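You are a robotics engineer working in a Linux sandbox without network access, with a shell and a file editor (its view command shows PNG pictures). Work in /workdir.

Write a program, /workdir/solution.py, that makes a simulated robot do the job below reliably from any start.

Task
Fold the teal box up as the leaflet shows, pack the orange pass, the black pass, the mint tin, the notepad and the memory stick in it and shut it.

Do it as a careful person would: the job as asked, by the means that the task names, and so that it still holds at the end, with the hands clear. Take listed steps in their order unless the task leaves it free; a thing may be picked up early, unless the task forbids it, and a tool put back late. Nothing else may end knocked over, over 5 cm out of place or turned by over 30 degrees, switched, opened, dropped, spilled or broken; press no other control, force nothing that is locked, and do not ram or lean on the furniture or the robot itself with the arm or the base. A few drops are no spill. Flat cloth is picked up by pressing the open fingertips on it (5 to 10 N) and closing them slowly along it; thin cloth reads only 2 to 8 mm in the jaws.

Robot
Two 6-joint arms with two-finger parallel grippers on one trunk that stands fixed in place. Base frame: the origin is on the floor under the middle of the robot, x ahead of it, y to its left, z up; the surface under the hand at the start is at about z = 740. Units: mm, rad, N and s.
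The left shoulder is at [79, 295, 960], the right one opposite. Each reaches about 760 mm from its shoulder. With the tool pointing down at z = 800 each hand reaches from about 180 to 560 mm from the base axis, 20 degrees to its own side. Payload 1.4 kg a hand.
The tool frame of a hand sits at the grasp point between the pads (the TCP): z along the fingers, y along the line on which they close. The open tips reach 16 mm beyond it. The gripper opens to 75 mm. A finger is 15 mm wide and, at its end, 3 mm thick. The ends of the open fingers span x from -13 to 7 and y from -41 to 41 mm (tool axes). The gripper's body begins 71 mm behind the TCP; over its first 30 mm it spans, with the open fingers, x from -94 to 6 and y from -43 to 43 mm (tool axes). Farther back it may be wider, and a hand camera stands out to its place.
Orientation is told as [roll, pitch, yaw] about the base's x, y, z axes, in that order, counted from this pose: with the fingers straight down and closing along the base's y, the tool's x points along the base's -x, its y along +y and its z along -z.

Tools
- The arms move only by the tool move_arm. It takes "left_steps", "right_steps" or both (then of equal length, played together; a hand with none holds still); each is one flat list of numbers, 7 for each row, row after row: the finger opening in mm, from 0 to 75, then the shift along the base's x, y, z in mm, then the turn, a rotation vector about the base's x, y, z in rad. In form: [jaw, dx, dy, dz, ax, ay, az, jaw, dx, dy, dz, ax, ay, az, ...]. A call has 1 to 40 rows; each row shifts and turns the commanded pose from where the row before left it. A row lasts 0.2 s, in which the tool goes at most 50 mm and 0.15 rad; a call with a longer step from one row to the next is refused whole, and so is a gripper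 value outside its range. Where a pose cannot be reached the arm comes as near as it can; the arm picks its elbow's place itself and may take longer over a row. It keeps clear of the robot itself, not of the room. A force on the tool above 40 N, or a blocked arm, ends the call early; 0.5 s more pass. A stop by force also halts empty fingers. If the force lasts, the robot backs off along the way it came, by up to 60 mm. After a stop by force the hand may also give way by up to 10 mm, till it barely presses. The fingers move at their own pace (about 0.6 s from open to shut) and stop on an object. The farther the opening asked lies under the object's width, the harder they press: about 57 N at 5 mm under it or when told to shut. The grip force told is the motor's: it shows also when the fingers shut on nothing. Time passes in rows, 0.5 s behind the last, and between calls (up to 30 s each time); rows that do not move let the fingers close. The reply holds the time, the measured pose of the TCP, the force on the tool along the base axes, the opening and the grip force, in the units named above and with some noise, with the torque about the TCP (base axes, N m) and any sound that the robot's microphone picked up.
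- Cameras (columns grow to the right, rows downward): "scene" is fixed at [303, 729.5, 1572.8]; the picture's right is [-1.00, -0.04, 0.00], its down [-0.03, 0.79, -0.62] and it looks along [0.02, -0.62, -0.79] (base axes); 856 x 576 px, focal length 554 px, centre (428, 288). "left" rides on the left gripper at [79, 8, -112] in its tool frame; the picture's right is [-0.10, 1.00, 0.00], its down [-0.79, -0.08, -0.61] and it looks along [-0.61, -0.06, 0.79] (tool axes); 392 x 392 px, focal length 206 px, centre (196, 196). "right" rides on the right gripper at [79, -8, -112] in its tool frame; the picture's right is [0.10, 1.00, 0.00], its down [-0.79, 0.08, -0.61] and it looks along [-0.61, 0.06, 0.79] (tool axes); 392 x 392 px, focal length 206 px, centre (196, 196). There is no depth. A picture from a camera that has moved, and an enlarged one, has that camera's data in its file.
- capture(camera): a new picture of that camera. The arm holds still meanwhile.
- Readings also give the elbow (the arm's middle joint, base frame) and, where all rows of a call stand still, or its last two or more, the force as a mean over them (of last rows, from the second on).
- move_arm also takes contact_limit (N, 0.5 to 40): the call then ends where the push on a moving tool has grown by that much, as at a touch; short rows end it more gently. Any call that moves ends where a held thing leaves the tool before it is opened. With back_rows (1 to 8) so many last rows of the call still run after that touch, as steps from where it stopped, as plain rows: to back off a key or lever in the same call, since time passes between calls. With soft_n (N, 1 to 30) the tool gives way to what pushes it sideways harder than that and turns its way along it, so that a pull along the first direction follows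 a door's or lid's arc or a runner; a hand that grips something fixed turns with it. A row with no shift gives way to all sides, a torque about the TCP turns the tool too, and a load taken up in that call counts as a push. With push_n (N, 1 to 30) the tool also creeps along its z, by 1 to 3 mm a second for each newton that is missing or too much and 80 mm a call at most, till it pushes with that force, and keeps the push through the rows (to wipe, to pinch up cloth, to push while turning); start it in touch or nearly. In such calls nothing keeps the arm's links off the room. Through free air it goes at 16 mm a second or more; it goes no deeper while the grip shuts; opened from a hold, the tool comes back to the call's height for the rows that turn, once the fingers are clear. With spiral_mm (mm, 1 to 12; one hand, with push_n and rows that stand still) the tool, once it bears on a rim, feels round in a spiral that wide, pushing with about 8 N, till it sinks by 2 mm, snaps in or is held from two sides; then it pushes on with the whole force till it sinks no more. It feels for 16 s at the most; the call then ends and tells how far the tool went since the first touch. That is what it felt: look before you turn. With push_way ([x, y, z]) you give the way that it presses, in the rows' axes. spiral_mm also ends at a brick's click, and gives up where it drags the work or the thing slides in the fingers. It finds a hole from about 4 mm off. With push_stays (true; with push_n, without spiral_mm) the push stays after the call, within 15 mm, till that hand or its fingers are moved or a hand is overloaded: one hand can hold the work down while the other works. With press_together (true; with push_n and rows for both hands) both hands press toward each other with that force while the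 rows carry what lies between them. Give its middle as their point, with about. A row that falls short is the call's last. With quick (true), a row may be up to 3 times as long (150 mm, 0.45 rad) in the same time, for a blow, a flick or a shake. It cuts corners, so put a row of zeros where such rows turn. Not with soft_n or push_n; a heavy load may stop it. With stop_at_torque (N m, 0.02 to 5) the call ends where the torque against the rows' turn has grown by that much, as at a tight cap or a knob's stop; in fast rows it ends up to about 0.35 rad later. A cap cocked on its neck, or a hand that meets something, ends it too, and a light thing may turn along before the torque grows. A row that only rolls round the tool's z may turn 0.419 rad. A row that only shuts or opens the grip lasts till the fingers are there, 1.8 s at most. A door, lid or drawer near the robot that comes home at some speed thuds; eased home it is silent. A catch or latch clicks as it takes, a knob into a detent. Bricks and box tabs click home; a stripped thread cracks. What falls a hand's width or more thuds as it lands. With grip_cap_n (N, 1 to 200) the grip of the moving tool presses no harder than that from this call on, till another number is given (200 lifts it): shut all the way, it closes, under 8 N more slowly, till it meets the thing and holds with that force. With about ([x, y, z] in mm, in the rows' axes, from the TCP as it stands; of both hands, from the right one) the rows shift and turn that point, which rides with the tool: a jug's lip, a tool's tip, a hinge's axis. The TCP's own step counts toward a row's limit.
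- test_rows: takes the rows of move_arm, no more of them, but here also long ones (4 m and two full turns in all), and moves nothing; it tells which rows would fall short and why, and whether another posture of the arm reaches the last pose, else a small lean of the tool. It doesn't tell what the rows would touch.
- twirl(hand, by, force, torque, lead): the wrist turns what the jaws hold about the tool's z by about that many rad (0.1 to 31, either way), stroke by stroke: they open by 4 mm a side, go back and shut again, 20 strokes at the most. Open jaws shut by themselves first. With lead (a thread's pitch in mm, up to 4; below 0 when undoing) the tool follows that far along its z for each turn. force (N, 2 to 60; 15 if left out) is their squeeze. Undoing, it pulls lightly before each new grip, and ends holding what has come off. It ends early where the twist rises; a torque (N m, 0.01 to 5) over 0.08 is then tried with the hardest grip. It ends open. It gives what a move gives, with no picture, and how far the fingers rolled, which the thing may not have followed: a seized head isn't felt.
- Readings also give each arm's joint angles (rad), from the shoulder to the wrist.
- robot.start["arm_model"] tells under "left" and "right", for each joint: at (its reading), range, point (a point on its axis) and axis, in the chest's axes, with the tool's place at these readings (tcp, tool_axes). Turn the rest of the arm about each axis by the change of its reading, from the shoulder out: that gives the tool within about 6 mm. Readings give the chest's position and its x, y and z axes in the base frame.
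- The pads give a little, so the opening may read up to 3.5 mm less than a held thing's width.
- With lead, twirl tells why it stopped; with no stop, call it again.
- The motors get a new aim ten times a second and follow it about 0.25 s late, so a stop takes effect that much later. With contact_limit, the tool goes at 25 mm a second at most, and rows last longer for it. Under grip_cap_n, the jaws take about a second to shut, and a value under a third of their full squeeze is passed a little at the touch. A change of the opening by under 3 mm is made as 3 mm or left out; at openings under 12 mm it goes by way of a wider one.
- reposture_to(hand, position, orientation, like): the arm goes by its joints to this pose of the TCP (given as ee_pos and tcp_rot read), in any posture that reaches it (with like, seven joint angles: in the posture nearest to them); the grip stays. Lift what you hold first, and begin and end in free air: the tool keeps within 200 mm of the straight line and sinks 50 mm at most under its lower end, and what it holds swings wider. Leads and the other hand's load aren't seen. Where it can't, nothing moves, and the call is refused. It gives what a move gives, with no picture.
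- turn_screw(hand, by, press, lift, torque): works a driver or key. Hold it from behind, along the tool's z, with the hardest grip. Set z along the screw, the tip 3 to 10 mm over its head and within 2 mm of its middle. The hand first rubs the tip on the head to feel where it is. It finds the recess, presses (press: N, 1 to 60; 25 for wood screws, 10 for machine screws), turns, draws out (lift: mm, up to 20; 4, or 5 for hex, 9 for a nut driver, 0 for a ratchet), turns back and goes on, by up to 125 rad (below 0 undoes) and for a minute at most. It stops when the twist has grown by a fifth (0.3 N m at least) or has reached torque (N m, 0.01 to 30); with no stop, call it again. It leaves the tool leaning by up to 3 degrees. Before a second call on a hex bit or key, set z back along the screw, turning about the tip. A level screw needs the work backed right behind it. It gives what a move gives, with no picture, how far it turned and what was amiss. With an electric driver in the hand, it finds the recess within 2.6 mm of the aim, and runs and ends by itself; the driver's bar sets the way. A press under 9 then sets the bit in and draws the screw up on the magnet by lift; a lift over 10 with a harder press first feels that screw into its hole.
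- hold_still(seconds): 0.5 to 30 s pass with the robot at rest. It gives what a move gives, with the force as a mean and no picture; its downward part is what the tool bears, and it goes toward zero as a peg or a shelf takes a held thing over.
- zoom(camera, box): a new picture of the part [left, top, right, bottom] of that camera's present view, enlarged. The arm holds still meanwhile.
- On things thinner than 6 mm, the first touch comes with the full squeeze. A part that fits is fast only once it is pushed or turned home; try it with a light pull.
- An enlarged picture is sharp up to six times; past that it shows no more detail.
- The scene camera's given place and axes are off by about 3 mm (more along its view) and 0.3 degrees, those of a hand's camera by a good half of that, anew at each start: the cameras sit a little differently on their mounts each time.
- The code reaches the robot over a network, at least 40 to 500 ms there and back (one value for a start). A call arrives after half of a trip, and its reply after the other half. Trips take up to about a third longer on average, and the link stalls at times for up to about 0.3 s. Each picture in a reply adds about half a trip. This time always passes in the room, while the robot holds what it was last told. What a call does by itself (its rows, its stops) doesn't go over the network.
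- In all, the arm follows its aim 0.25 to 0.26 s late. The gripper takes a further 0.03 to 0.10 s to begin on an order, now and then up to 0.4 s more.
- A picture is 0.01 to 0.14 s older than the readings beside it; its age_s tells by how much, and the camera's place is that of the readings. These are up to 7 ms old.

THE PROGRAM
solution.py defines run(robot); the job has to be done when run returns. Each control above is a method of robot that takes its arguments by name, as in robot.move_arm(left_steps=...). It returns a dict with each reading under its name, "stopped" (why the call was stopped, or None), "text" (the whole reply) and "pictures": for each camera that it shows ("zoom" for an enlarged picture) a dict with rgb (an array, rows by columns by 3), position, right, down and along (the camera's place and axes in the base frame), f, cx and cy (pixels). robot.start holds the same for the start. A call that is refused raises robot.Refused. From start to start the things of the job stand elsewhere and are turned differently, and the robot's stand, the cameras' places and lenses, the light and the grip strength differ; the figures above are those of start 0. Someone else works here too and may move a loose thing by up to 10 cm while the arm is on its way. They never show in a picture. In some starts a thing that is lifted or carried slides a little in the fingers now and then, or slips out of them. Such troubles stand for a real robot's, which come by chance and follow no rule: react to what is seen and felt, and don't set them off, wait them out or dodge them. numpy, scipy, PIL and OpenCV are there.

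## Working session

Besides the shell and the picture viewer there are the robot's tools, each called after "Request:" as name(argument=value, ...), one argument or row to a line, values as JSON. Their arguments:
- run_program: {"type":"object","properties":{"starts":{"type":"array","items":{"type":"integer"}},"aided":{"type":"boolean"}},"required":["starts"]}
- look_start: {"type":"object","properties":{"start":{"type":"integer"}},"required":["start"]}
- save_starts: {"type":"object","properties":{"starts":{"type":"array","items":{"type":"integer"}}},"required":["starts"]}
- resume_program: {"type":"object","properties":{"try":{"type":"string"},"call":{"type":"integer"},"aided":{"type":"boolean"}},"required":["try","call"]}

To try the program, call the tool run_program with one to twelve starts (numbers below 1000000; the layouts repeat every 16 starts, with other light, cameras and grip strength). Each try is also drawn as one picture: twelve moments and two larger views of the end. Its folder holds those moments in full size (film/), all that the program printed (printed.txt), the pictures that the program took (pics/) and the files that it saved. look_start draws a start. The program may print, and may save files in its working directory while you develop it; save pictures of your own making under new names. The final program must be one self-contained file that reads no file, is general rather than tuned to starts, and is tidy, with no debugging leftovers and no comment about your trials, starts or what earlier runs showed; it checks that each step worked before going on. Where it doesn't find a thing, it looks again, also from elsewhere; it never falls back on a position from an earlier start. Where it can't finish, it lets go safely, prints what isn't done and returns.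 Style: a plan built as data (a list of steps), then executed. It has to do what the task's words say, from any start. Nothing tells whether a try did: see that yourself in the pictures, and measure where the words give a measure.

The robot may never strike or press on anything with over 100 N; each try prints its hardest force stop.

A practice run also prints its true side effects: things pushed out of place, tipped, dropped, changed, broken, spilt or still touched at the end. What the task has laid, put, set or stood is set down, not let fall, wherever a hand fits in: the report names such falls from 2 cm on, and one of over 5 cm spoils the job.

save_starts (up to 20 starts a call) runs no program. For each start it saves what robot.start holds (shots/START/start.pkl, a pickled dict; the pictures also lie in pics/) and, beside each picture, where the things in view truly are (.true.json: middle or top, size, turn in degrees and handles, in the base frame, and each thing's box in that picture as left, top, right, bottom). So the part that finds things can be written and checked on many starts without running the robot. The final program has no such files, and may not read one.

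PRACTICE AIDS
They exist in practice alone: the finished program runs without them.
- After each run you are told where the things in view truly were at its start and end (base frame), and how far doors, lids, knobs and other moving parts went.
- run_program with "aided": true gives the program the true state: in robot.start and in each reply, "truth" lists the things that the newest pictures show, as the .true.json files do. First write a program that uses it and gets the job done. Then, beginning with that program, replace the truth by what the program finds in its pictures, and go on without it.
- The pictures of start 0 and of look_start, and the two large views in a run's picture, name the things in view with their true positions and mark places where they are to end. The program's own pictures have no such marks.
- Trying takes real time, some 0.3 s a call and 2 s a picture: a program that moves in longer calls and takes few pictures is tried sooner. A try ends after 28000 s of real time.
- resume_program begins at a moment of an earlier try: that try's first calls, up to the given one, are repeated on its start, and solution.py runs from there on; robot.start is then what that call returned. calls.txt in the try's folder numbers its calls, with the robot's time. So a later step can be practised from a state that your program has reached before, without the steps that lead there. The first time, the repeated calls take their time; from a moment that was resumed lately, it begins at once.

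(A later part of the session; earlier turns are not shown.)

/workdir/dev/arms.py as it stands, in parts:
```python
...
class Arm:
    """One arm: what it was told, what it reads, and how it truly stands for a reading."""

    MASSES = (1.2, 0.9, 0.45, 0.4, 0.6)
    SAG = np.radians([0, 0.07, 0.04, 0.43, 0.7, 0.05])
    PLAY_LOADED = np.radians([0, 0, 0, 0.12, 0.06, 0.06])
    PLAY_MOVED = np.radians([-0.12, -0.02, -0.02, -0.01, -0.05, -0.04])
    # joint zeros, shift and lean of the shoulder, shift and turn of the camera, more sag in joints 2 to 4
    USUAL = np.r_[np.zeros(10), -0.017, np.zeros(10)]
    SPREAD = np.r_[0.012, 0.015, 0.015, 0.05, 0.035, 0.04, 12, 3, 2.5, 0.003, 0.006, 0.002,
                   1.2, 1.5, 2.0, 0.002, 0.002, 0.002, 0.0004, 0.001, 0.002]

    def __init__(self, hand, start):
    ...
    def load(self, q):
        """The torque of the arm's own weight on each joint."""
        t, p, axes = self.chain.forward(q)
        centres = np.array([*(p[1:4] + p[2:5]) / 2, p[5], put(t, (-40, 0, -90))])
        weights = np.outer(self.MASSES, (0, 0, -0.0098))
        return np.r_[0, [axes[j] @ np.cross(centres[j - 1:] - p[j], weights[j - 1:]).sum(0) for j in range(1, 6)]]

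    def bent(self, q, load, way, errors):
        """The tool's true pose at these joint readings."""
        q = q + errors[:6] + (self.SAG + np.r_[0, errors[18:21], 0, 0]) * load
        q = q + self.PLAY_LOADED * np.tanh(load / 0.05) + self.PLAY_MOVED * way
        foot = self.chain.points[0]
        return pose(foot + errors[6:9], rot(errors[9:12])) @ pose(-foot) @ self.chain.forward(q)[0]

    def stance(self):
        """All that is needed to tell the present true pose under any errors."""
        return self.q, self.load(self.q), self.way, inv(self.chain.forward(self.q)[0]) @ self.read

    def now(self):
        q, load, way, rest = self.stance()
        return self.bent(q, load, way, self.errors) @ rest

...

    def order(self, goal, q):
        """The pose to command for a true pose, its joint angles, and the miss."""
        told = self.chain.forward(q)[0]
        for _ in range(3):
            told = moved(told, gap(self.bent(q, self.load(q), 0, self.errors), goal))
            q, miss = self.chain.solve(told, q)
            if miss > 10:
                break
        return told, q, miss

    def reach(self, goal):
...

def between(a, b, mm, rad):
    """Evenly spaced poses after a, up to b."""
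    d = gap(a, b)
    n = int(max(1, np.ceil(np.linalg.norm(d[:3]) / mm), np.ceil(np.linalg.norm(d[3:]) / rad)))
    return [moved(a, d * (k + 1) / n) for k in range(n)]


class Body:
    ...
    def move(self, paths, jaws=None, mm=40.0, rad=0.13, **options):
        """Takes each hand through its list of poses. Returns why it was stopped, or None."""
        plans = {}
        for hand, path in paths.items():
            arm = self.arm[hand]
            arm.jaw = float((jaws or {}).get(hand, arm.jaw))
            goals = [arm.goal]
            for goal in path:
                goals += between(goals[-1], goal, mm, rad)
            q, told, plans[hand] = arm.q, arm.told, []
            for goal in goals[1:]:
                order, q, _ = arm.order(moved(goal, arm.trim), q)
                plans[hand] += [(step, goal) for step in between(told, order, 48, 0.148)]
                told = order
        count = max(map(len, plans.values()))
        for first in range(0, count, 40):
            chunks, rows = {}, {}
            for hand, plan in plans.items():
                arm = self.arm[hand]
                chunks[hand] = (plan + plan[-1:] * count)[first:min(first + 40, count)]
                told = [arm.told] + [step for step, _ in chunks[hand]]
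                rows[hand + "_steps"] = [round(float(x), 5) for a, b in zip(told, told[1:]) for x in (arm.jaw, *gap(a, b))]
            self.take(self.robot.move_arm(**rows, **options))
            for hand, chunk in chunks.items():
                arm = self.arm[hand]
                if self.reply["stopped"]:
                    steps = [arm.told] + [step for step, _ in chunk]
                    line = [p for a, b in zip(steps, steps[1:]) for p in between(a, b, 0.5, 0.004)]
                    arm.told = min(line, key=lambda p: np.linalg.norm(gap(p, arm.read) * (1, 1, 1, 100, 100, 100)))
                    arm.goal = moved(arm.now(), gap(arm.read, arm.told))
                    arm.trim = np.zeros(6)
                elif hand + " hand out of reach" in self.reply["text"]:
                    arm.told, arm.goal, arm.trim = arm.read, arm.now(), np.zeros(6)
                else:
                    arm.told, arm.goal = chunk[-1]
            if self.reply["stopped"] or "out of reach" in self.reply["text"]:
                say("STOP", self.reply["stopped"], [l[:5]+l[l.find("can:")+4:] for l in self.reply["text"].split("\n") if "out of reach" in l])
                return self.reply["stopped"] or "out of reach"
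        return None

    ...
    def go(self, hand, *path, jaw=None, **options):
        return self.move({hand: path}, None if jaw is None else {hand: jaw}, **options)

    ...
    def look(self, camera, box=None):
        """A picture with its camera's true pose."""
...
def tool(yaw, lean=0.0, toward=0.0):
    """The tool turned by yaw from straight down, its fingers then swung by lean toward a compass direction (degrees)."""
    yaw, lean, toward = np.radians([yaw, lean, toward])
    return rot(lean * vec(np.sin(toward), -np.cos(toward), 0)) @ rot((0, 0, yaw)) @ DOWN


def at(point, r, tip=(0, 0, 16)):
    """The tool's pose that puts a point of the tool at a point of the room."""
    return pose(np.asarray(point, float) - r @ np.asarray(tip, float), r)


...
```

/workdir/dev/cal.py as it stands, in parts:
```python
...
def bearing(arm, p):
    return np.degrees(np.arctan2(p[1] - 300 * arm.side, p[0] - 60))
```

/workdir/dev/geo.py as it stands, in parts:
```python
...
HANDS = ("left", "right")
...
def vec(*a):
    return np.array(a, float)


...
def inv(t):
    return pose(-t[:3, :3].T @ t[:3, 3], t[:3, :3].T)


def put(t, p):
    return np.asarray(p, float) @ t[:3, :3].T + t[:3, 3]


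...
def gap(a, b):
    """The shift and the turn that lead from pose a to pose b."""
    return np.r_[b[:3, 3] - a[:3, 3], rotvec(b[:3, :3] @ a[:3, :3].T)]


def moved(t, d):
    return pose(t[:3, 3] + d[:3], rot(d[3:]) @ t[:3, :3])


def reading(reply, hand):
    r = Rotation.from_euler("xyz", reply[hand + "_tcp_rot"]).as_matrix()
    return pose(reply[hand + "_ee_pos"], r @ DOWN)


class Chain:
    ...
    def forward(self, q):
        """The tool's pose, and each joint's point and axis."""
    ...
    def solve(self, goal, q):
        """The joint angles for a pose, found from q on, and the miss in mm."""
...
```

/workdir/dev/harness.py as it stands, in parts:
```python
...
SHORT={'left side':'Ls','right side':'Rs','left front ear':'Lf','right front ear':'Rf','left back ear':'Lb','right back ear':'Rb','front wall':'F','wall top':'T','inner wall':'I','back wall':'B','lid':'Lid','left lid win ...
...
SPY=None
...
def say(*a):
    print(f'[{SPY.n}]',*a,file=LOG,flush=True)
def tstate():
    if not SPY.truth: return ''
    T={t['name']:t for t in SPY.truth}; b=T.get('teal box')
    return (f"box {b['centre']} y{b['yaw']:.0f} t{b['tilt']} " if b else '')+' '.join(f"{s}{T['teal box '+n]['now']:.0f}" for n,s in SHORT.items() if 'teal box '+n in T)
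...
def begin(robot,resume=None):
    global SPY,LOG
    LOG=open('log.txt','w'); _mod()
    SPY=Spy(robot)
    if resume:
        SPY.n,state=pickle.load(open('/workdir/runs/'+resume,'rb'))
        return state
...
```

```bash
cd /workdir/dev; cat harness.py cal.py exp.py build.sh tools.py calls.py pics.py
```

```text
import pickle, os, sys, time, traceback
np.set_printoptions(precision=1, suppress=True, linewidth=220)
SHORT={'left side':'Ls','right side':'Rs','left front ear':'Lf','right front ear':'Rf','left back ear':'Lb','right back ear':'Rb','front wall':'F','wall top':'T','inner wall':'I','back wall':'B','lid':'Lid','left lid wing':'Lw','right lid wing':'Rw','lid flap':'Fl'}
class Spy:
    """dev wrapper: counts calls, logs"""
    def __init__(self, robot, n=0):
        self.r=robot; self.n=n; self.start=robot.start; self.Refused=robot.Refused; self.truth=robot.start.get('truth'); self.log=[]
    def __getattr__(self, name):
        def call(**kw):
            self.n+=1
            r=getattr(self.r,name)(**kw)
            self.truth=r.get('truth',self.truth)
            self.log.append((self.n,name,kw,{k:v for k,v in r.items() if k!='pictures'}))
            for k,p in r.get('pictures',{}).items():
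                cv2.imwrite(f'm_{self.n}_{k}.jpg',np.asarray(p['rgb'])[...,::-1])
            return r
        return call
    def __getstate__(self): return {}
    def __setstate__(self,s): pass
SPY=None
LOG=None
def say(*a):
    print(f'[{SPY.n}]',*a,file=LOG,flush=True)
def tstate():
    if not SPY.truth: return ''
    T={t['name']:t for t in SPY.truth}; b=T.get('teal box')
    return (f"box {b['centre']} y{b['yaw']:.0f} t{b['tilt']} " if b else '')+' '.join(f"{s}{T['teal box '+n]['now']:.0f}" for n,s in SHORT.items() if 'teal box '+n in T)
import types
def _mod():
    m=types.ModuleType('solmod'); sys.modules['solmod']=m
    for n,c in list(globals().items()):
        if isinstance(c,type) and c.__module__ in ('<run_path>','solution','solmod','__main__'): c.__module__='solmod'; setattr(m,n,c)
def checkpoint(name,state):
    pickle.dump((SPY.n,state),open(f'ck_{name}.pkl','wb')); say('CHECKPOINT',name)
def begin(robot,resume=None):
    global SPY,LOG
    LOG=open('log.txt','w'); _mod()
    SPY=Spy(robot)
    if resume:
        SPY.n,state=pickle.load(open('/workdir/runs/'+resume,'rb'))
        return state
def snap(body,centre,size=170):
    c=SPY.scene; d=np.asarray(centre)-c.pose[:3,3]; x,y=c.project(np.asarray(centre,float)); s=size*c.f/(d@c.pose[:3,2])
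    return body.look('scene',[float(v) for v in (max(0,x-1.45*s),max(0,y-s),min(856,x+1.45*s),min(576,y+s))])
def true_flat(truth):
    LOCAL={'teal box':(0,0),'teal box lid flap':(0,317.7),'teal box lid':(0,144.5),'teal box right lid wing':(102,231.2),'teal box left lid wing':(-102,231.2),'teal box left side':(-106.6,0),'teal box right side':(106.6,0),'teal box left back ear':(-133.8,88.3),'teal box right back ear':(133.8,88.3),'teal box left front ear':(-133.8,-88.3),'teal box right front ear':(133.8,-88.3),'teal box back wall':(0,91.7),'teal box front wall':(0,-91.7),'teal box wall top':(0,-145),'teal box inner wall':(0,-151.7)}
    T={t['name']:t for t in truth}
    ok=[n for n in T if n in LOCAL and abs(T[n].get('pivot',T[n].get('centre'))[2]-741.5)<1.6]
    if len(ok)<3: return flat_pose(*T['teal box']['centre'][:2],np.radians(T['teal box']['yaw']))
    A=np.array([LOCAL[n] for n in ok]); B=np.array([T[n].get('pivot',T[n].get('centre'))[:2] for n in ok])
    a,b=A-A.mean(0),B-B.mean(0)
    yaw=np.arctan2((a[:,0]*b[:,1]-a[:,1]*b[:,0]).sum(),(a*b).sum())
    return flat_pose(*(B.mean(0)-rot((0,0,yaw))[:2,:2]@A.mean(0)),yaw)
def run(robot):
    try:
        main(robot)
    except Exception:
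        traceback.print_exc(file=LOG); print('EXC')
    finally:
        pickle.dump(SPY.log,open('calls.pkl','wb')); LOG.close()

PARK = {"left": pose((260, 470, 990), tool(0)), "right": pose((260, -470, 990), tool(0))}

def survey_poses(arm, frame, count=9):
    """Varied poses from which the hand's camera sees much of the blank's outline."""
    marks = put(frame, outline_marks(20)[0])
    mount = vec(79, 8 * arm.side, -112)
    rng = np.random.default_rng(1)
    options = []
    while len(options) < 60:
        r = tool(-arm.side * 45 + rng.uniform(-75, 75), rng.uniform(0, 30), rng.uniform(0, 360))
        target = put(frame, (rng.uniform(-100, 100), rng.uniform(-150, 250), 0))
        eye = target - r @ vec(-0.3, 0, 0.95) * rng.uniform(210, 330)
        goal = pose(eye - r @ mount, r)
        d = (marks - eye) @ r
        seen = (np.abs(d[:, 1]) < 0.8 * d[:, 2]) & (d[:, 0] < 0.08 * d[:, 2]) & (d[:, 0] > -0.65 * d[:, 2])
        if (goal[2, 3] > 830 and 220 < goal[0, 3] < frame[0, 3] + 50 and arm.side * goal[1, 3] > -170
                and seen.sum() > 22 and arm.reach(goal) > 0.3):
            options.append(goal)
    apart = lambda a, b: np.linalg.norm(gap(a, b) * (1, 1, 1, 250, 250, 250))
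    chosen = [max(options, key=lambda p: p[2, 3] + 300 * -p[2, 2])]
    while len(chosen) < count:
        chosen.append(max(options, key=lambda p: min(apart(p, c) for c in chosen)))
    tour = [chosen.pop(0)]
    while chosen:
        tour.append(chosen.pop(int(np.argmin([apart(tour[-1], p) for p in chosen]))))
    return tour

def calibrate(body, frame):
    for hand, arm in body.arm.items():
        shots = []
        for goal in survey_poses(arm, frame):
            body.go(hand, goal)
            view = body.look(hand)
            edges = match_outline(view, frame)
            if edges:
                shots.append((view, edges))
                if len(shots) in (1, 3):
                    fit_arm(arm, shots, frame)
        misfit = fit_arm(arm, shots, frame)
        while misfit.max() > 0.9 and len(shots) > 4:
            say('drop', misfit)
            shots.pop(misfit.argmax())
            misfit = fit_arm(arm, shots, frame)
        say(hand, misfit, (arm.errors - Arm.USUAL) / Arm.SPREAD)
        body.go(hand, PARK[hand])

def bearing(arm, p):
    return np.degrees(np.arctan2(p[1] - 300 * arm.side, p[0] - 60))

def main(robot):
    body,frame,v=begin(robot,'007_start0/ck_cal.pkl'); SPY.scene=v; body.robot=SPY
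    L,R=body.arm['left'],body.arm['right']
    P=lambda *p: put(frame,p)
    tip=lambda a,t=(0,0,16): put(inv(frame)@a.now(),t)
    fl=lambda: ' '.join(w for w in tstate().split() if w.startswith(('Fl','Lid','B')))+' '+tstate()[:26]
    def mf(h):
        body.go(h,body.arm[h].goal,body.arm[h].goal); return np.array(body.reply[h+'_mean force'])
    az=bearing(R,P(0,170,0)); r=tool(az,25,az)
    body.go('right',at(P(0,170,80),r),at(P(0,170,15),r),jaw=0)
    body.go('right',at(P(0,170,-14),r),mm=6)
    say('hold',tip(R),R.force)
    for name,r,t,jaw in (('closed',tool(0,25,-90),(-2,-3,16),0),('pad',tool(0,25,-90),(-2,37.5,16),75)):
        r=frame[:3,:3]@r
        W=lambda th,rad: at(P(0,317.7+rad*np.cos(np.radians(th)),1.5+rad*np.sin(np.radians(th))),r,t)
        body.go('left',at(P(0,370,90),r,t),at(P(0,370,12),r,t),jaw=jaw)
        body.go('left',at(P(0,370,-3),r,t),mm=5)
        say(name,'down',tip(L,t),L.force)
        for v in (358,354,350,346):
            body.go('left',at(P(0,v,-2),r,t),mm=4)
            say('in',v,tip(L,t),mf('left'),fl())
        for th in (5,12,20,30,45,60):
            body.go('left',W(th,30),mm=4); say(th,tip(L,t),mf('left'),fl())
            if th in (12,30): body.look('left')
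        if abs(float(fl().split('Fl')[1].split()[0]))>20: break
    for th in (60,75,90,105,120,135):
        body.go('left',*[W(a,33) for a in range(45,th+1,15)],mm=6); say(th,tip(L,t),mf('left'),fl())
        body.go('left',*[W(a,35) for a in range(th,44,-15)],W(30,55),mm=8); say('  back',fl())
    SPY.hold_still(seconds=10); say(tstate()); snap(body,P(0,340,20),70)
cd /workdir/dev; cat geo.py arms.py harness.py cal.py exp.py > ../solution.py; python3 -m py_compile ../solution.py
import pickle, json, sys
from geo import *
from PIL import Image
np.set_printoptions(precision=2,suppress=True,linewidth=200)
LOCAL={'teal box':(0,0),'teal box lid flap':(0,317.7),'teal box lid':(0,144.5),'teal box right lid wing':(102,231.2),'teal box left lid wing':(-102,231.2),'teal box left side':(-106.6,0),'teal box right side':(106.6,0),'teal box left back ear':(-133.8,88.3),'teal box right back ear':(133.8,88.3),'teal box left front ear':(-133.8,-88.3),'teal box right front ear':(133.8,-88.3),'teal box back wall':(0,91.7),'teal box front wall':(0,-91.7),'teal box wall top':(0,-145),'teal box inner wall':(0,-151.7)}
def true_flat(truths):
    T={t['name']:t for tr in truths for t in tr}
    A=np.array([LOCAL[n] for n in T if n in LOCAL]); B=np.array([T[n].get('pivot',T[n].get('centre'))[:2] for n in T if n in LOCAL])
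    a,b=A-A.mean(0),B-B.mean(0)
    yaw=np.arctan2((a[:,0]*b[:,1]-a[:,1]*b[:,0]).sum(),(a*b).sum())
    t=B.mean(0)-rot((0,0,yaw))[:2,:2]@A.mean(0)
    return flat_pose(*t,yaw)
def sheet(ims,path,cols=4):
    h=max(i.shape[0] for i in ims); w=max(i.shape[1] for i in ims)
    rows=(len(ims)+cols-1)//cols; out=np.zeros((rows*h,cols*w,3),'u1')
    for k,i in enumerate(ims): out[k//cols*h:k//cols*h+i.shape[0],k%cols*w:k%cols*w+i.shape[1]]=i
    Image.fromarray(out).save(path)
import sys,pickle,glob,numpy as np
from geo import *
np.set_printoptions(precision=1,suppress=True,linewidth=200)
d=glob.glob(f'/workdir/runs/{sys.argv[1]}*')[0]
a,b=(int(sys.argv[2]),int(sys.argv[3])) if len(sys.argv)>3 else (0,9999)
for n,name,kw,r in pickle.load(open(d+'/calls.pkl','rb')):
    if not a<=n<=b or name in('capture','zoom'): continue
    s=f"{n} t{r.get('clock')}"
    for h in HANDS:
        if h+'_steps' in kw:
            R=np.array(kw[h+'_steps']).reshape(-1,7)
            s+=f" {h[0].upper()}x{len(R)} d{R[:,1:4].sum(0)} ->{np.array(r[h+'_ee_pos'])} F{np.array(r[h+'_contact_force'])} w{r[h+'_grip_width']} q{np.round(np.degrees(r[h+'_joint angles']))[Chain.USED].astype(int)}"
    extra=[l for l in r['text'].split('\n') if not l.startswith(('left_','right_','clock','chest')) and 'joints allow' not in l]
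    print(s,*extra)
import sys,glob,os
from tools import *
d=glob.glob(f'/workdir/runs/{sys.argv[1]}*')[0]
a=int(sys.argv[2]); b=int(sys.argv[3]) if len(sys.argv)>3 else 9999
cols=int(sys.argv[4]) if len(sys.argv)>4 else 3
kinds=sys.argv[5].split(',') if len(sys.argv)>5 else ['zoom','scene','left','right']
ims=[]
for f in sorted(glob.glob(d+'/m_*.jpg'),key=lambda f:int(os.path.basename(f).split('_')[1])):
    _,n,k=os.path.basename(f)[:-4].split('_')
    if a<=int(n)<=b and k in kinds:
        im=np.array(Image.open(f).convert('RGB')); im=(255*(im/255.)**.7).astype('u1')
        im=cv2.resize(im,(int(im.shape[1]*340/im.shape[0]),340),interpolation=cv2.INTER_AREA); cv2.putText(im,n,(3,18),0,.6,(255,0,0),2); ims.append(im)
sheet(ims[:12],'/tmp/a.png',cols); print(len(ims))
```

View /workdir/start0/pics/000_scene.png

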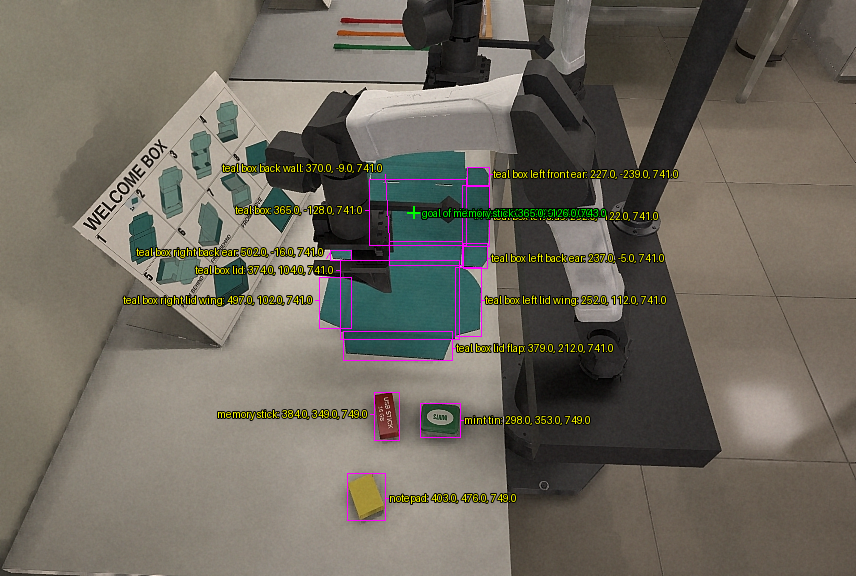

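```bash
cd /workdir; cat runs/009_start0/log.txt; ls runs/009_start0 runs/009_start0/film; python3 -c "
import json
for t in json.load(open('shots/0/pics/'+[f for f in __import__('os').listdir('shots/0/pics') if 'scene.true' in f][0])): print(t)
" | cut -c1-420
```

```text
[42] hold [  2.3 173.7   4.3] [-4.6 -5.2  8. ]
[44] closed down [  1.7 372.1   1.8] [-0.6  1.9  5.2]
[46] in 358 [  2.3 368.1   1.9] [1.3 3.9 3.1] B-0 Lid0 Fl0 box [366.0, -126.0, 741.0]
[48] in 354 [  2.5 367.8   1.9] [1.4 5.8 4.1] B-0 Lid0 Fl0 box [366.0, -126.0, 742.0]
Traceback (most recent call last):
  File "solution.py", line 496, in run
    main(robot)
    ~~~~^^^^^^^
  File "solution.py", line 571, in main
    say('in',v,tip(L,t),mf('left'),fl())
                        ~~^^^^^^^^
  File "solution.py", line 558, in mf
    body.go(h,body.arm[h].goal,body.arm[h].goal); return np.array(body.reply[h+'_mean force'])
                                                                  ~~~~~~~~~~^^^^^^^^^^^^^^^^^
KeyError: 'left_mean force'
runs/009_start0:
calls.pkl
calls.txt
film
film.png
log.txt
printed.txt
solution.py

runs/009_start0/film:
00_49s.png
01_49s.png
02_55s.png
03_55s.png
04_55s.png
05_61s.png
06_61s.png
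07_66s.png
08_66s.png
09_66s.png
10_67s.png
11_67s.png
time_s
things
```

```bash
cd /workdir/dev; python3 - <<'E'
s=open('exp.py').read()
s=s.replace("""        body.go(h,body.arm[h].goal,body.arm[h].goal); return np.array(body.reply[h+'_mean force'])""","""        return body.arm[h].force""")
open('exp.py','w').write(s)
E
sh build.sh
```

```text
(no output)
```

Request:
resume_program(
  try="runs/007_start0",
  call=40,
  aided=true,
)

```text
start 0: the program ran to its end; ended at 129 s after 44 calls; force stops 0; side effects: welcome lid is still touched; picture: runs/010_start0/film.png
truly, at the start (base frame, mm): teal box middle [365.0, -128.0, 741.0], turned -2.0 degrees; orange pass middle [271.0, -389.0, 748.0], turned -129.0 degrees; teal box inside top [365.0, -126.0, 743.0], turned -2.0 degrees; black pass middle [449.0, -418.0, 748.0], turned 164.0 degrees; mint tin middle [298.0, 353.0, 749.0], turned -4.0 degrees; notepad middle [403.0, 476.0, 749.0], turned -64.0 degrees; memory stick middle [384.0, 349.0, 749.0], turned 103.0 degrees; teal box lid flap middle [379.0, 212.0, 741.0], turned to 0.0 degrees (shut 90.0, open 0.0); teal box lid middle [374.0, 104.0, 741.0], turned to 0.0 degrees (shut 90.0, open 0.0); teal box right lid wing middle [497.0, 102.0, 741.0], turned to 0.0 degrees (shut 90.0, open 0.0); teal box left lid wing middle [252.0, 112.0, 741.0], turned to 0.0 degrees (shut 90.0, open 0.0); teal box left side middle [232.0, -122.0, 741.0], turned to 0.0 degrees (shut 90.0, open 0.0); teal box left back ear middle [237.0, -5.0, 741.0], turned to 0.0 degrees (shut 90.0, open 0.0); teal box back wall middle [370.0, -9.0, 741.0], turned to -0.0 degrees (shut 90.0, open 0.0); teal box left front ear middle [227.0, -239.0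, 741.0], turned to -0.0 degrees (shut 90.0, open 0.0); teal box right back ear middle [502.0, -16.0, 741.0], turned to 0.0 degrees (shut 90.0, open 0.0)
truly, at the end (base frame, mm): teal box middle [367.0, -125.0, 742.0], turned -3.0 degrees; black pass middle [449.0, -418.0, 748.0], turned 164.0 degrees; mint tin middle [298.0, 353.0, 749.0], turned -4.0 degrees; notepad middle [403.0, 476.0, 749.0], turned -64.0 degrees; memory stick middle [384.0, 349.0, 749.0], turned 103.0 degrees; teal box back wall middle [372.0, -7.0, 741.0], turned to -0.0 degrees (shut 90.0, open 0.0); teal box lid flap middle [382.0, 215.0, 742.0], turned to 0.9 degrees (shut 90.0, open 0.0); teal box lid middle [378.0, 106.0, 741.0], turned to 0.0 degrees (shut 90.0, open 0.0); teal box left lid wing middle [255.0, 115.0, 742.0], turned to 0.0 degrees (shut 90.0, open 0.0); teal box left back ear middle [240.0, -1.0, 742.0], turned to -0.0 degrees (shut 90.0, open 0.0); teal box right lid wing middle [500.0, 104.0, 742.0], turned to 0.0 degrees (shut 90.0, open 0.0); teal box right back ear middle [505.0, -13.0, 742.0], turned to -0.0 degrees (shut 90.0, open 0.0); teal box left side middle [234.0, -119.0, 742.0], turned to 0.0 degrees (shut 90.0, open 0.0); teal box right side middle [500.0, -131.0, 742.0], turned to 0.0 degrees (shut 90.0, open 0.0); teal box front wall middle [362.0, -243.0, 742.0], turned to 0.0 degrees (shut 90.0, open 0.0); teal box wall top middle [360.0, -273.0, 742.0], turned to -0.0 degrees (shut 90.0, open 0.0)
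truly, parts that move: teal box lid flap turns from 90 (shut) to 0 (open) degrees: 0 at the start, 0 to 3.7 on the way, 0.9 at the end; teal box lid turns from 90 (shut) to 0 (open) degrees: 0 at the start, 0 to 0.3 on the way, 0 at the end; teal box right lid wing turns from 90 (shut) to 0 (open) degrees: 0 at the start, 0 to 0 on the way, 0 at the end; teal box left lid wing turns from 90 (shut) to 0 (open) degrees: 0 at the start, 0 to 0 on the way, 0 at the end; teal box left side turns from 90 (shut) to 0 (open) degrees: 0 at the start, 0 to 0 on the way, 0 at the end; teal box left back ear turns from 90 (shut) to 0 (open) degrees: 0 at the start, 0 to 0 on the way, -0 at the end; teal box back wall turns from 90 (shut) to 0 (open) degrees: -0 at the start, -0 to -0 on the way, -0 at the end; teal box left front ear turns from 90 (shut) to 0 (open) degrees: -0 at the start, -0 to -0 on the way, -0 at the end
```

```bash
cd /workdir/dev; cat ../runs/010_start0/log.txt; python3 pics.py 010 0 999 3
```

```text
[42] hold [  2.8 173.5   4.6] [-1.  -2.1  6.2]
[44] closed down [  1.5 372.8   1.8] [-0.9  1.6  4.6]
[45] in 358 [  2.1 367.2   2.3] [2.4 3.9 2.2] B-0 Lid0 Fl0 box [367.0, -125.0, 742.0]
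[46] in 354 [  2.1 366.8   2.1] [1.6 6.8 4.3] B-0 Lid0 Fl0 box [367.0, -125.0, 742.0]
[47] in 350 [  2.4 361.3   2. ] [1.  5.4 2.3] B-0 Lid0 Fl0 box [367.0, -125.0, 742.0]
[48] in 346 [  2.4 361.    2. ] [1.6 6.5 4.5] B-0 Lid0 Fl0 box [367.0, -125.0, 742.0]
[49] 5 [  2.6 361.    2.6] [3.4 5.1 0. ] B-0 Lid0 Fl0 box [367.0, -125.0, 742.0]
[50] 12 [  2.  360.9   2.9] [ 5.   3.8 -3. ] B-0 Lid0 Fl0 box [367.0, -125.0, 742.0]
[52] 20 [  0.3 350.9   8.1] [ 0.7  0.4 -0.8] B-0 Lid0 Fl-0 box [367.0, -125.0, 741.0]
[53] 30 [ -1.1 348.5  12.8] [ 0.4  1.1 -1.8] B-0 Lid0 Fl-0 box [367.0, -125.0, 742.0]
[55] 45 [ -1.6 343.8  18.2] [-0.2  0.4 -1.4] B-0 Lid0 Fl-0 box [367.0, -125.0, 742.0]
[56] 60 [ -1.4 337.8  22.9] [-0.8  1.8 -2. ] B-0 Lid0 Fl-0 box [367.0, -125.0, 742.0]
[58] pad down [  1.  372.7   1.4] [2.  1.4 4.7]
[59] in 358 [  1.1 371.1   1.5] [2.1 4.7 5.3] B-0 Lid0 Fl-0 box [367.0, -125.0, 742.0]
[60] in 354 [  2.4 362.7   1.5] [1.  2.  0.9] B-0 Lid0 Fl-0 box [367.0, -125.0, 742.0]
[61] in 350 [  2.3 362.3   1.4] [-0.3  4.   3. ] B-0 Lid0 Fl-0 box [367.0, -125.0, 742.0]
[62] in 346 [  2.4 361.9   1.5] [-1.3  5.2  4.2] B-0 Lid0 Fl-0 box [367.0, -125.0, 742.0]
[63] 5 [  2.  362.2   2.1] [ 3.7  3.5 -0.5] B-0 Lid0 Fl0 box [367.0, -125.0, 742.0]
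[64] 12 [  2.1 362.2   3.1] [ 2.9  3.  -0.8] B-0 Lid0 Fl2 box [367.0, -125.0, 741.0]
[66] 20 [  1.8 362.3   5.9] [ 2.7  3.5 -1.8] B-0 Lid0 Fl4 box [367.0, -125.0, 742.0]
[67] 30 [ -0.6 349.1  13.2] [ 2.  -0.2  0.3] B-0 Lid0 Fl1 box [367.0, -125.0, 741.0]
[69] 45 [ -2.3 344.7  19.4] [ 0.5  0.5 -1. ] B-0 Lid0 Fl1 box [367.0, -125.0, 741.0]
[70] 60 [ -2.2 337.9  23. ] [-3.9  1.4 -1.5] B-0 Lid0 Fl1 box [367.0, -125.0, 742.0]
[71] 60 [ -1.9 337.5  25.9] [ 3.9  1.6 -1.7] B-0 Lid0 Fl1 box [367.0, -125.0, 742.0]
[72]   back B-0 Lid0 Fl1 box [367.0, -125.0, 742.0]
[73] 75 [ -2.2 330.6  29.9] [-0.9  1.4 -1.1] B-0 Lid0 Fl1 box [367.0, -125.0, 742.0]
[74]   back B-0 Lid0 Fl1 box [367.0, -125.0, 742.0]
[75] 90 [ -4.1 321.6  31.9] [-0.2  0.1 -0.6] B-0 Lid0 Fl1 box [367.0, -125.0, 742.0]
[76]   back B-0 Lid0 Fl1 box [367.0, -125.0, 742.0]
[77] 105 [ -1.9 311.6  32.5] [-2.4  0.5  1.5] B-0 Lid0 Fl1 box [367.0, -125.0, 742.0]
[78]   back B-0 Lid0 Fl1 box [367.0, -125.0, 742.0]
[79] 120 [ -1.4 303.8  31.5] [ 0.3  0.4 -0.3] B-0 Lid0 Fl1 box [367.0, -125.0, 742.0]
[80]   back B-0 Lid0 Fl1 box [367.0, -125.0, 742.0]
[81] 135 [ -0.5 296.8  27.1] [-1.2  0.4 -0.2] B-0 Lid0 Fl1 box [367.0, -125.0, 742.0]
[82]   back B-0 Lid0 Fl1 box [367.0, -125.0, 742.0]
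[83] box [367.0, -125.0, 742.0] y-3 t0 Ls0 Rs0 Lb-0 Rb-0 B-0 Lid0 Lw0 Rw0 Fl1
5
```

View /tmp/a.png

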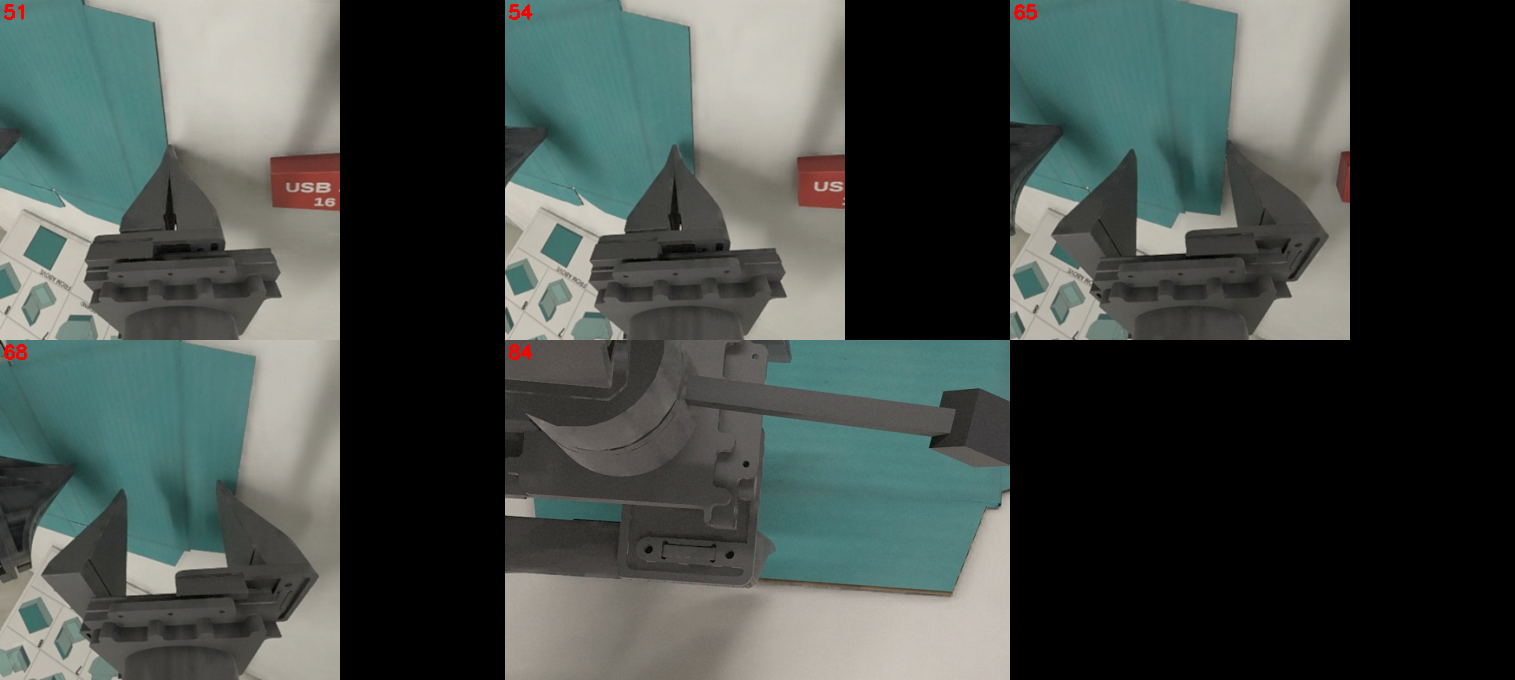

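```bash
cd /workdir/dev; cat > exp.py <<'E'

def main(robot):
    body,frame,v=begin(robot,'007_start0/ck_cal.pkl'); SPY.scene=v; body.robot=SPY
    L,R=body.arm['left'],body.arm['right']
    P=lambda *p: put(frame,p)
    tip=lambda a,t=(0,0,16): put(inv(frame)@a.now(),t)
    def fl():
        T={t['name']:t for t in SPY.truth}
        return ' '.join(f"{s}{T['teal box '+n]['now']:.1f}" for n,s in SHORT.items() if 'teal box '+n in T and s in('Fl','Lid','B'))+' '+tstate()[:26]
    az=bearing(R,P(0,190,0)); r=tool(az,25,az)
    body.go('right',at(P(0,190,80),r),at(P(0,190,15),r),jaw=0)
    body.go('right',at(P(0,190,-20),r),mm=6)
    say('hold',tip(R),R.force)
    for name,r,t,jaw in (('pad',tool(0,8,-90),(-2,37.5,16),75),):
        r=frame[:3,:3]@r
        W=lambda th,rad: at(P(0,317.7+rad*np.cos(np.radians(th)),1.5+rad*np.sin(np.radians(th))),r,t)
        body.go('left',at(P(0,372,90),r,t),at(P(0,372,12),r,t),jaw=jaw)
        body.go('left',at(P(0,372,-3),r,t),mm=5)
        say(name,'down',tip(L,t),L.force)
        for v in (350,340):
            body.go('left',at(P(0,v,-2),r,t),mm=4)
            say('in',v,tip(L,t),L.force,fl())
        for z in (4,7,10,13,16):
            body.go('left',at(P(0,340,z),r,t),mm=4); say(z,tip(L,t),L.force,fl())
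        body.look('left')
    for th in (45,60,75,90,105,120,135):
        body.go('left',*[W(a,30) for a in range(45,th+1,15)],mm=6); say(th,tip(L,t),L.force,fl())
        body.go('left',*[W(a,33) for a in range(th,44,-15)],W(25,55),mm=8); say('  back',L.force,fl())
    SPY.hold_still(seconds=10); say(fl()); body.look('left')
E
sh build.sh
```

```text
(no output)
```

Request:
resume_program(
  try="runs/007_start0",
  call=40,
  aided=true,
)

```text
start 0: the program ran to its end; ended at 115 s after 28 calls; force stops 0; side effects: welcome lid is still touched; picture: runs/011_start0/film.png
truly, at the start (base frame, mm): teal box middle [365.0, -128.0, 741.0], turned -2.0 degrees; orange pass middle [271.0, -389.0, 748.0], turned -129.0 degrees; teal box inside top [365.0, -126.0, 743.0], turned -2.0 degrees; black pass middle [449.0, -418.0, 748.0], turned 164.0 degrees; mint tin middle [298.0, 353.0, 749.0], turned -4.0 degrees; notepad middle [403.0, 476.0, 749.0], turned -64.0 degrees; memory stick middle [384.0, 349.0, 749.0], turned 103.0 degrees; teal box lid flap middle [379.0, 212.0, 741.0], turned to 0.0 degrees (shut 90.0, open 0.0); teal box lid middle [374.0, 104.0, 741.0], turned to 0.0 degrees (shut 90.0, open 0.0); teal box right lid wing middle [497.0, 102.0, 741.0], turned to 0.0 degrees (shut 90.0, open 0.0); teal box left lid wing middle [252.0, 112.0, 741.0], turned to 0.0 degrees (shut 90.0, open 0.0); teal box left side middle [232.0, -122.0, 741.0], turned to 0.0 degrees (shut 90.0, open 0.0); teal box left back ear middle [237.0, -5.0, 741.0], turned to 0.0 degrees (shut 90.0, open 0.0); teal box back wall middle [370.0, -9.0, 741.0], turned to -0.0 degrees (shut 90.0, open 0.0); teal box left front ear middle [227.0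, -239.0, 741.0], turned to -0.0 degrees (shut 90.0, open 0.0); teal box right back ear middle [502.0, -16.0, 741.0], turned to 0.0 degrees (shut 90.0, open 0.0)
truly, at the end (base frame, mm): teal box middle [368.0, -127.0, 742.0], turned -3.0 degrees; black pass middle [449.0, -418.0, 748.0], turned 164.0 degrees; mint tin middle [298.0, 353.0, 749.0], turned -4.0 degrees; notepad middle [403.0, 476.0, 749.0], turned -64.0 degrees; memory stick middle [384.0, 349.0, 749.0], turned 103.0 degrees; teal box lid middle [379.0, 104.0, 741.0], turned to 0.0 degrees (shut 90.0, open 0.0); teal box lid flap middle [384.0, 213.0, 742.0], turned to 0.3 degrees (shut 90.0, open 0.0); teal box back wall middle [374.0, -9.0, 741.0], turned to -0.0 degrees (shut 90.0, open 0.0); teal box left lid wing middle [257.0, 113.0, 742.0], turned to 0.0 degrees (shut 90.0, open 0.0); teal box right lid wing middle [502.0, 102.0, 742.0], turned to 0.0 degrees (shut 90.0, open 0.0); teal box left back ear middle [241.0, -3.0, 742.0], turned to 0.0 degrees (shut 90.0, open 0.0); teal box right back ear middle [507.0, -16.0, 742.0], turned to -0.0 degrees (shut 90.0, open 0.0); teal box left side middle [235.0, -121.0, 742.0], turned to 0.0 degrees (shut 90.0, open 0.0); teal box right side middle [501.0, -133.0, 742.0], turned to 0.0 degrees (shut 90.0, open 0.0); teal box front wall middle [362.0, -245.0, 742.0], turned to 0.0 degrees (shut 90.0, open 0.0); teal box right front ear middle [495.0, -251.0, 742.0], turned to 0.0 degrees (shut 90.0, open 0.0)
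truly, parts that move: teal box lid flap turns from 90 (shut) to 0 (open) degrees: 0 at the start, 0 to 7.2 on the way, 0.3 at the end; teal box lid turns from 90 (shut) to 0 (open) degrees: 0 at the start, 0 to 0 on the way, 0 at the end; teal box right lid wing turns from 90 (shut) to 0 (open) degrees: 0 at the start, 0 to 0 on the way, 0 at the end; teal box left lid wing turns from 90 (shut) to 0 (open) degrees: 0 at the start, 0 to 0 on the way, 0 at the end; teal box left side turns from 90 (shut) to 0 (open) degrees: 0 at the start, 0 to 0 on the way, 0 at the end; teal box left back ear turns from 90 (shut) to 0 (open) degrees: 0 at the start, 0 to 0 on the way, 0 at the end; teal box back wall turns from 90 (shut) to 0 (open) degrees: -0 at the start, -0 to -0 on the way, -0 at the end; teal box left front ear turns from 90 (shut) to 0 (open) degrees: -0 at the start, -0 to -0 on the way, -0 at the end
```

```bash
cd /workdir/dev; cat ../runs/011_start0/log.txt
```

```text
[42] hold [  3.5 195.3   4.4] [-2.5 -3.3  8.1]
[44] pad down [  2.4 373.6   0.8] [0.3 0.4 3.4]
[45] in 350 [  0.4 362.4   0.8] [-0.7  3.6 -0.5] B-0.0 Lid0.0 Fl0.1 box [366.0, -125.0, 742.0]
[46] in 340 [  0.6 361.5   0.5] [-1.6  6.8  1.5] B-0.0 Lid0.0 Fl0.0 box [366.0, -125.0, 742.0]
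[47] 4 [  0.6 362.    1.7] [-0.2  6.4 -2.3] B-0.0 Lid0.0 Fl1.1 box [366.0, -125.0, 742.0]
[48] 7 [  0.5 361.6   2.9] [ 0.7  5.2 -1. ] B-0.0 Lid0.0 Fl2.5 box [366.0, -125.0, 742.0]
[49] 10 [  0.3 361.8   5.1] [ 0.3  4.4 -2.4] B-0.0 Lid0.0 Fl5.5 box [366.0, -125.0, 741.0]
[50] 13 [ -0.1 361.8   6.9] [ 1.1  3.8 -2.8] B-0.0 Lid0.0 Fl7.2 box [366.0, -125.0, 742.0]
[51] 16 [  0.8 347.3  13.4] [ 0.4  1.1 -1.3] B-0.0 Lid0.0 Fl0.3 box [366.0, -125.0, 741.0]
[53] 45 [ -0.4 342.7  20.4] [ 0.2  0.6 -1.7] B-0.0 Lid0.0 Fl0.3 box [367.0, -125.0, 742.0]
[54]   back [ 3.3 -1.4 -0.7] B-0.0 Lid0.0 Fl0.3 box [367.0, -125.0, 742.0]
[55] 60 [  0.8 336.6  27.7] [-1.   1.9  0.1] B-0.0 Lid0.0 Fl0.3 box [367.0, -125.0, 742.0]
[56]   back [ 1.5 -1.6 -0.2] B-0.0 Lid0.0 Fl0.3 box [367.0, -125.0, 742.0]
[57] 75 [ -1.2 336.7  29.3] [ 3.2  4.  -1. ] B-0.0 Lid0.0 Fl0.3 box [367.0, -125.0, 741.0]
[58]   back [ 2.5 -1.6 -1.3] B-0.0 Lid0.0 Fl0.3 box [367.0, -125.0, 742.0]
[59] 90 [ -0.7 337.5  31.4] [-2.8  7.9  0.6] B-0.0 Lid0.0 Fl0.3 box [367.0, -125.0, 742.0]
[60]   back [-2.3  0.   0.4] B-0.0 Lid0.0 Fl0.3 box [367.0, -125.0, 742.0]
[61] 105 [ -0.4 336.8  33.5] [-2.2  9.3  0.6] B-0.0 Lid0.0 Fl0.3 box [367.0, -125.0, 742.0]
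[62]   back [ 1.7 -0.8 -0.7] B-0.0 Lid0.0 Fl0.3 box [367.0, -125.0, 742.0]
[63] 120 [ -0.5 334.7  34. ] [-0.8 12.7  3.5] B-0.0 Lid0.0 Fl0.3 box [368.0, -126.0, 742.0]
[64]   back [ 1.3  0.6 -0.8] B-0.0 Lid0.0 Fl0.3 box [368.0, -126.0, 742.0]
[65] STOP None ['left  row 17 (row 17: the arm would meet the other arm; short by 4.0 mm and 0.0 rad)']
[65] 135 [ -0.5 334.2  34. ] [-1.  12.8  3.7] B-0.0 Lid0.0 Fl0.3 box [368.0, -127.0, 742.0]
[66] STOP None ['left  row 1 (row 1: the arm would meet the other arm; short by 8.0 mm and 0.017 rad)']
[66]   back [-1.1 12.   4.7] B-0.0 Lid0.0 Fl0.3 box [368.0, -127.0, 742.0]
[67] B-0.0 Lid0.0 Fl0.3 box [368.0, -127.0, 742.0]
```

```bash
cd /workdir/dev; cat > /tmp/stiff.py <<'E'
import sys,pickle,types
sys.path.insert(0,'/workdir/dev')
import numpy as np
src=open('/workdir/dev/geo.py').read()+open('/workdir/dev/arms.py').read()
m=types.ModuleType('solmod'); sys.modules['solmod']=m; exec(src,m.__dict__)
class Spy:
    def __setstate__(s,x): pass
m.Spy=Spy
from solmod import *
np.set_printoptions(precision=2,suppress=True,linewidth=200)
X=[];Y=[]
for run in ('010','011'):
    n,(body,frame,v)=pickle.load(open('/workdir/runs/007_start0/ck_cal.pkl','rb'))
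    told={h:body.arm[h].told for h in HANDS}
    for n,name,kw,r in pickle.load(open(f'/workdir/runs/{run}_start0/calls.pkl','rb')):
        if name!='move_arm': continue
        if 'out of reach' in r['text']: break
        for h in HANDS:
            if h+'_steps' in kw:
                for row in np.array(kw[h+'_steps']).reshape(-1,7): told[h]=moved(told[h],row[1:])
                c=body.arm[h].chain
                q=np.array(r[h+'_joint angles'])[c.USED]
                t,p,a=c.forward(q); rest=inv(t)@reading(r,h)
                qt,_=c.solve(told[h]@inv(rest),q)
                F=np.array(r[h+'_contact_force']); M=np.array(r[h+'_moment'])
                tau=np.cross(a,t[:3,3]-p)@F/1000+a@M
                X.append(qt-q);Y.append(-tau)
                if run=='011' and n<52: print(n,h[0],np.degrees(qt-q),-tau,F,M)
X=np.array(X);Y=np.array(Y)
for j in range(6):
    A=np.c_[X[:,j],np.ones(len(X))]; k=np.linalg.lstsq(A,Y[:,j],rcond=None)[0]; print(j,k,np.std(Y[:,j]-A@k),np.std(Y[:,j]))
E
python3 /tmp/stiff.py
```

```text
41 r [-0.07  0.61 -0.18  0.27  0.23 -0.43] [-0.4   1.01  0.21 -0.24  0.13 -0.08] [-1.6 -0.4  2.9] [-0.04  0.05 -0.04]
42 r [-0.07  3.03  0.17 -1.62  0.16 -0.31] [ 0.19  2.82  0.5  -0.62 -0.1  -0.01] [-2.5 -3.3  8.1] [-0.04  0.06 -0.02]
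43 l [-0.04  0.65  0.35 -0.59 -0.19  0.27] [ 0.12  0.53  0.15 -0.22 -0.05 -0.01] [-0.2  0.4  2.1] [0.06 0.06 0.01]
44 l [ 0.05  0.56  0.15 -0.3  -0.19  0.24] [ 0.14  0.98  0.48 -0.19 -0.05 -0.01] [0.3 0.4 3.4] [ 0.09  0.1  -0.01]
45 l [ 0.85  0.63 -0.41 -0.39 -1.84  1.19] [ 1.   -0.49 -0.72 -0.37 -0.54  0.21] [-0.7  3.6 -0.5] [-0.01  0.03 -0.06]
46 l [ 1.32  0.47 -0.42 -0.76 -3.68  1.6 ] [ 1.89 -0.14 -1.06 -0.79 -1.01  0.38] [-1.6  6.8  1.5] [ 0.01 -0.05 -0.09]
47 l [ 1.4  -0.3  -0.47 -0.07 -3.66  1.66] [ 1.91 -1.04 -1.04 -0.31 -1.03  0.38] [-0.2  6.4 -2.3] [-0.04 -0.02 -0.09]
48 l [ 1.33 -0.55 -0.55  0.27 -3.66  1.6 ] [ 1.66 -0.42 -0.39 -0.1  -0.91  0.28] [ 0.7  5.2 -1. ] [ 0.03 -0.02 -0.05]
49 l [ 1.36 -0.61 -0.61  0.39 -3.66  1.63] [ 1.37 -0.89 -0.68 -0.08 -0.79  0.25] [ 0.3  4.4 -2.4] [ 0.02 -0.02 -0.05]
50 l [ 1.31 -0.8  -0.63  0.47 -3.7   1.7 ] [ 1.23 -0.8  -0.33  0.19 -0.77  0.26] [ 1.1  3.8 -2.8] [ 0.05 -0.06 -0.08]
51 l [ 0.49 -0.36 -0.11  0.21 -0.86  1.  ] [ 0.33 -0.36 -0.13  0.1  -0.3   0.12] [ 0.4  1.1 -1.3] [ 0.06 -0.05 -0.06]
0 [74.28 -0.02] 0.27935960972261836 0.955602177633652
1 [53.86  0.01] 0.5014412219476149 0.8069275782038118
2 [61.68  0.26] 0.8079070767417309 0.8893927511368465
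3 [18.38  0.05] 0.49691987117606395 0.5438863330724538
4 [15.92  0.02] 0.16867787024797976 0.3535046805837245
5 [12. -0.] 0.06008571112773035 0.1392562640800059
```

```bash
cd /workdir/dev; python3 - <<'E'
s=open('arms.py').read()
s=s.replace('''    SAG = np''','''    STIFFNESS = vec(80, 80, 80, 15, 15, 15)
    push = np.zeros(3)
    SAG = np''')
s=s.replace('''    def bent(self''','''    def effort(self, q, push):
        """The torque that each joint needs for a push of the fingertips."""
        t, p, axes = self.chain.forward(q)
        return np.cross(axes, put(t, (0, 0, 16)) - p) @ push / 1000

    def bent(self''')
s=s.replace('''        return self.q, self.load(self.q), self.way,''','''        return self.q, self.load(self.q) - self.effort(self.q, self.push), self.way,''')
s=s.replace('''    def order(self, goal, q):
        """The pose to command for a true pose, its joint angles, and the miss."""''','''    def order(self, goal, q, push):
        """The pose to command for a true pose and a push, the joint angles there, and the miss."""''')
s=s.replace('''gap(self.bent(q, self.load(q), 0, self.errors), goal))''','''gap(self.bent(q, self.load(q) - self.effort(q, push), 0, self.errors), goal))''')
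s=s.replace('''                break
        return told, q, miss''','''                break
        if miss < 1:
            told = self.chain.forward(q + self.effort(q, push) / self.STIFFNESS)[0]
        return told, q, miss''')
s=s.replace('''            goals = [arm.goal]
            for goal in path:
                goals += between(goals[-1], goal, mm, rad)
            q, told, plans[hand] = arm.q, arm.told, []
            for goal in goals[1:]:
                order, q, _ = arm.order(moved(goal, arm.trim), q)
                plans[hand] += [(step, goal) for step in between(told, order, 48, 0.148)]
''','''            goals = [(arm.goal, arm.push)]
            for point in path:
                goal, push = point if isinstance(point, tuple) else (point, np.zeros(3))
                last, before = goals[-1]
                steps = between(last, goal, mm, rad, np.linalg.norm(push - before) / 4)
                goals += [(step, before + (push - before) * (k + 1) / len(steps)) for k, step in enumerate(steps)]
            q, told, plans[hand] = arm.q, arm.told, []
            for goal, push in goals[1:]:
                order, q, _ = arm.order(moved(goal, arm.trim), q, push)
                plans[hand] += [(step, goal, push) for step in between(told, order, 48, 0.148)]
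''')
s=s.replace("for step, _ in chunks[hand]]","for step, *_ in chunks[hand]]").replace("for step, _ in chunk]","for step, *_ in chunk]")
s=s.replace("""                    arm.trim = np.zeros(6)
                elif""","""                    arm.trim, arm.push = np.zeros(6), np.zeros(3)
                elif""").replace("arm.told, arm.goal, arm.trim = arm.read, arm.now(), np.zeros(6)","arm.told, arm.goal, arm.trim, arm.push = arm.read, arm.now(), np.zeros(6), np.zeros(3)").replace("arm.told, arm.goal = chunk[-1]","arm.told, arm.goal, arm.push = chunk[-1]")
s=s.replace("def between(a, b, mm, rad):","def between(a, b, mm, rad, least=1):").replace("n = int(max(1, np.ceil(np.linalg","n = int(max(1, np.ceil(least), np.ceil(np.linalg")
open('arms.py','w').write(s)
E
cat > exp.py <<'E'

def main(robot):
    body,frame,v=begin(robot,'007_start0/ck_cal.pkl'); SPY.scene=v; body.robot=SPY
    L,R=body.arm['left'],body.arm['right']
    P=lambda *p: put(frame,p)
    tip=lambda a,t=(0,0,16): put(inv(frame)@a.now(),t)
    def fl():
        T={t['name']:t for t in SPY.truth}
        return ' '.join(f"{s}{T['teal box '+n]['now']:.1f}" for n,s in SHORT.items() if 'teal box '+n in T and s in('Fl','Lid','B'))+' '+tstate()[:26]
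    az=bearing(R,P(0,170,0)); r=tool(az,25,az)
    body.go('right',at(P(0,170,80),r),at(P(0,170,15),r),jaw=0)
    body.go('right',at(P(0,170,4),r),(at(P(0,170,4),r),vec(0,0,-18)),mm=6)
    say('hold',tip(R),R.force)
    r,t,jaw=tool(0,10,-90),(-2,13,16),26
    r=frame[:3,:3]@r
    W=lambda th,rad: at(P(0,317.7+rad*np.cos(np.radians(th)),1.5+rad*np.sin(np.radians(th))),r,t)
    body.go('left',at(P(0,368,90),r,t),at(P(0,368,12),r,t),jaw=jaw)
    body.go('left',at(P(0,368,-3),r,t),mm=5)
    say('down',tip(L,t),L.force)
    body.go('left',(W(-3,43),vec(0,-10,0)),mm=4)
    say('in',tip(L,t),L.force,fl())
    for th in (5,10,15,20,30,40):
        body.go('left',(W(th,43),vec(0,-10,2)),mm=4); say(th,tip(L,t),L.force,L.now()[:3,2]*57,fl())
    body.look('left')
    for th in (45,60,75,90,105):
        body.go('left',*[W(a,33) for a in range(45,th+1,15)],mm=6); say(th,tip(L,t),L.force,fl())
        body.go('left',*[W(a,33) for a in range(th,44,-15)],W(25,45),mm=8); say('  back',L.force,fl())
    SPY.hold_still(seconds=10); say(fl()); body.look('left')
E
sh build.sh
```

```text
(no output)
```

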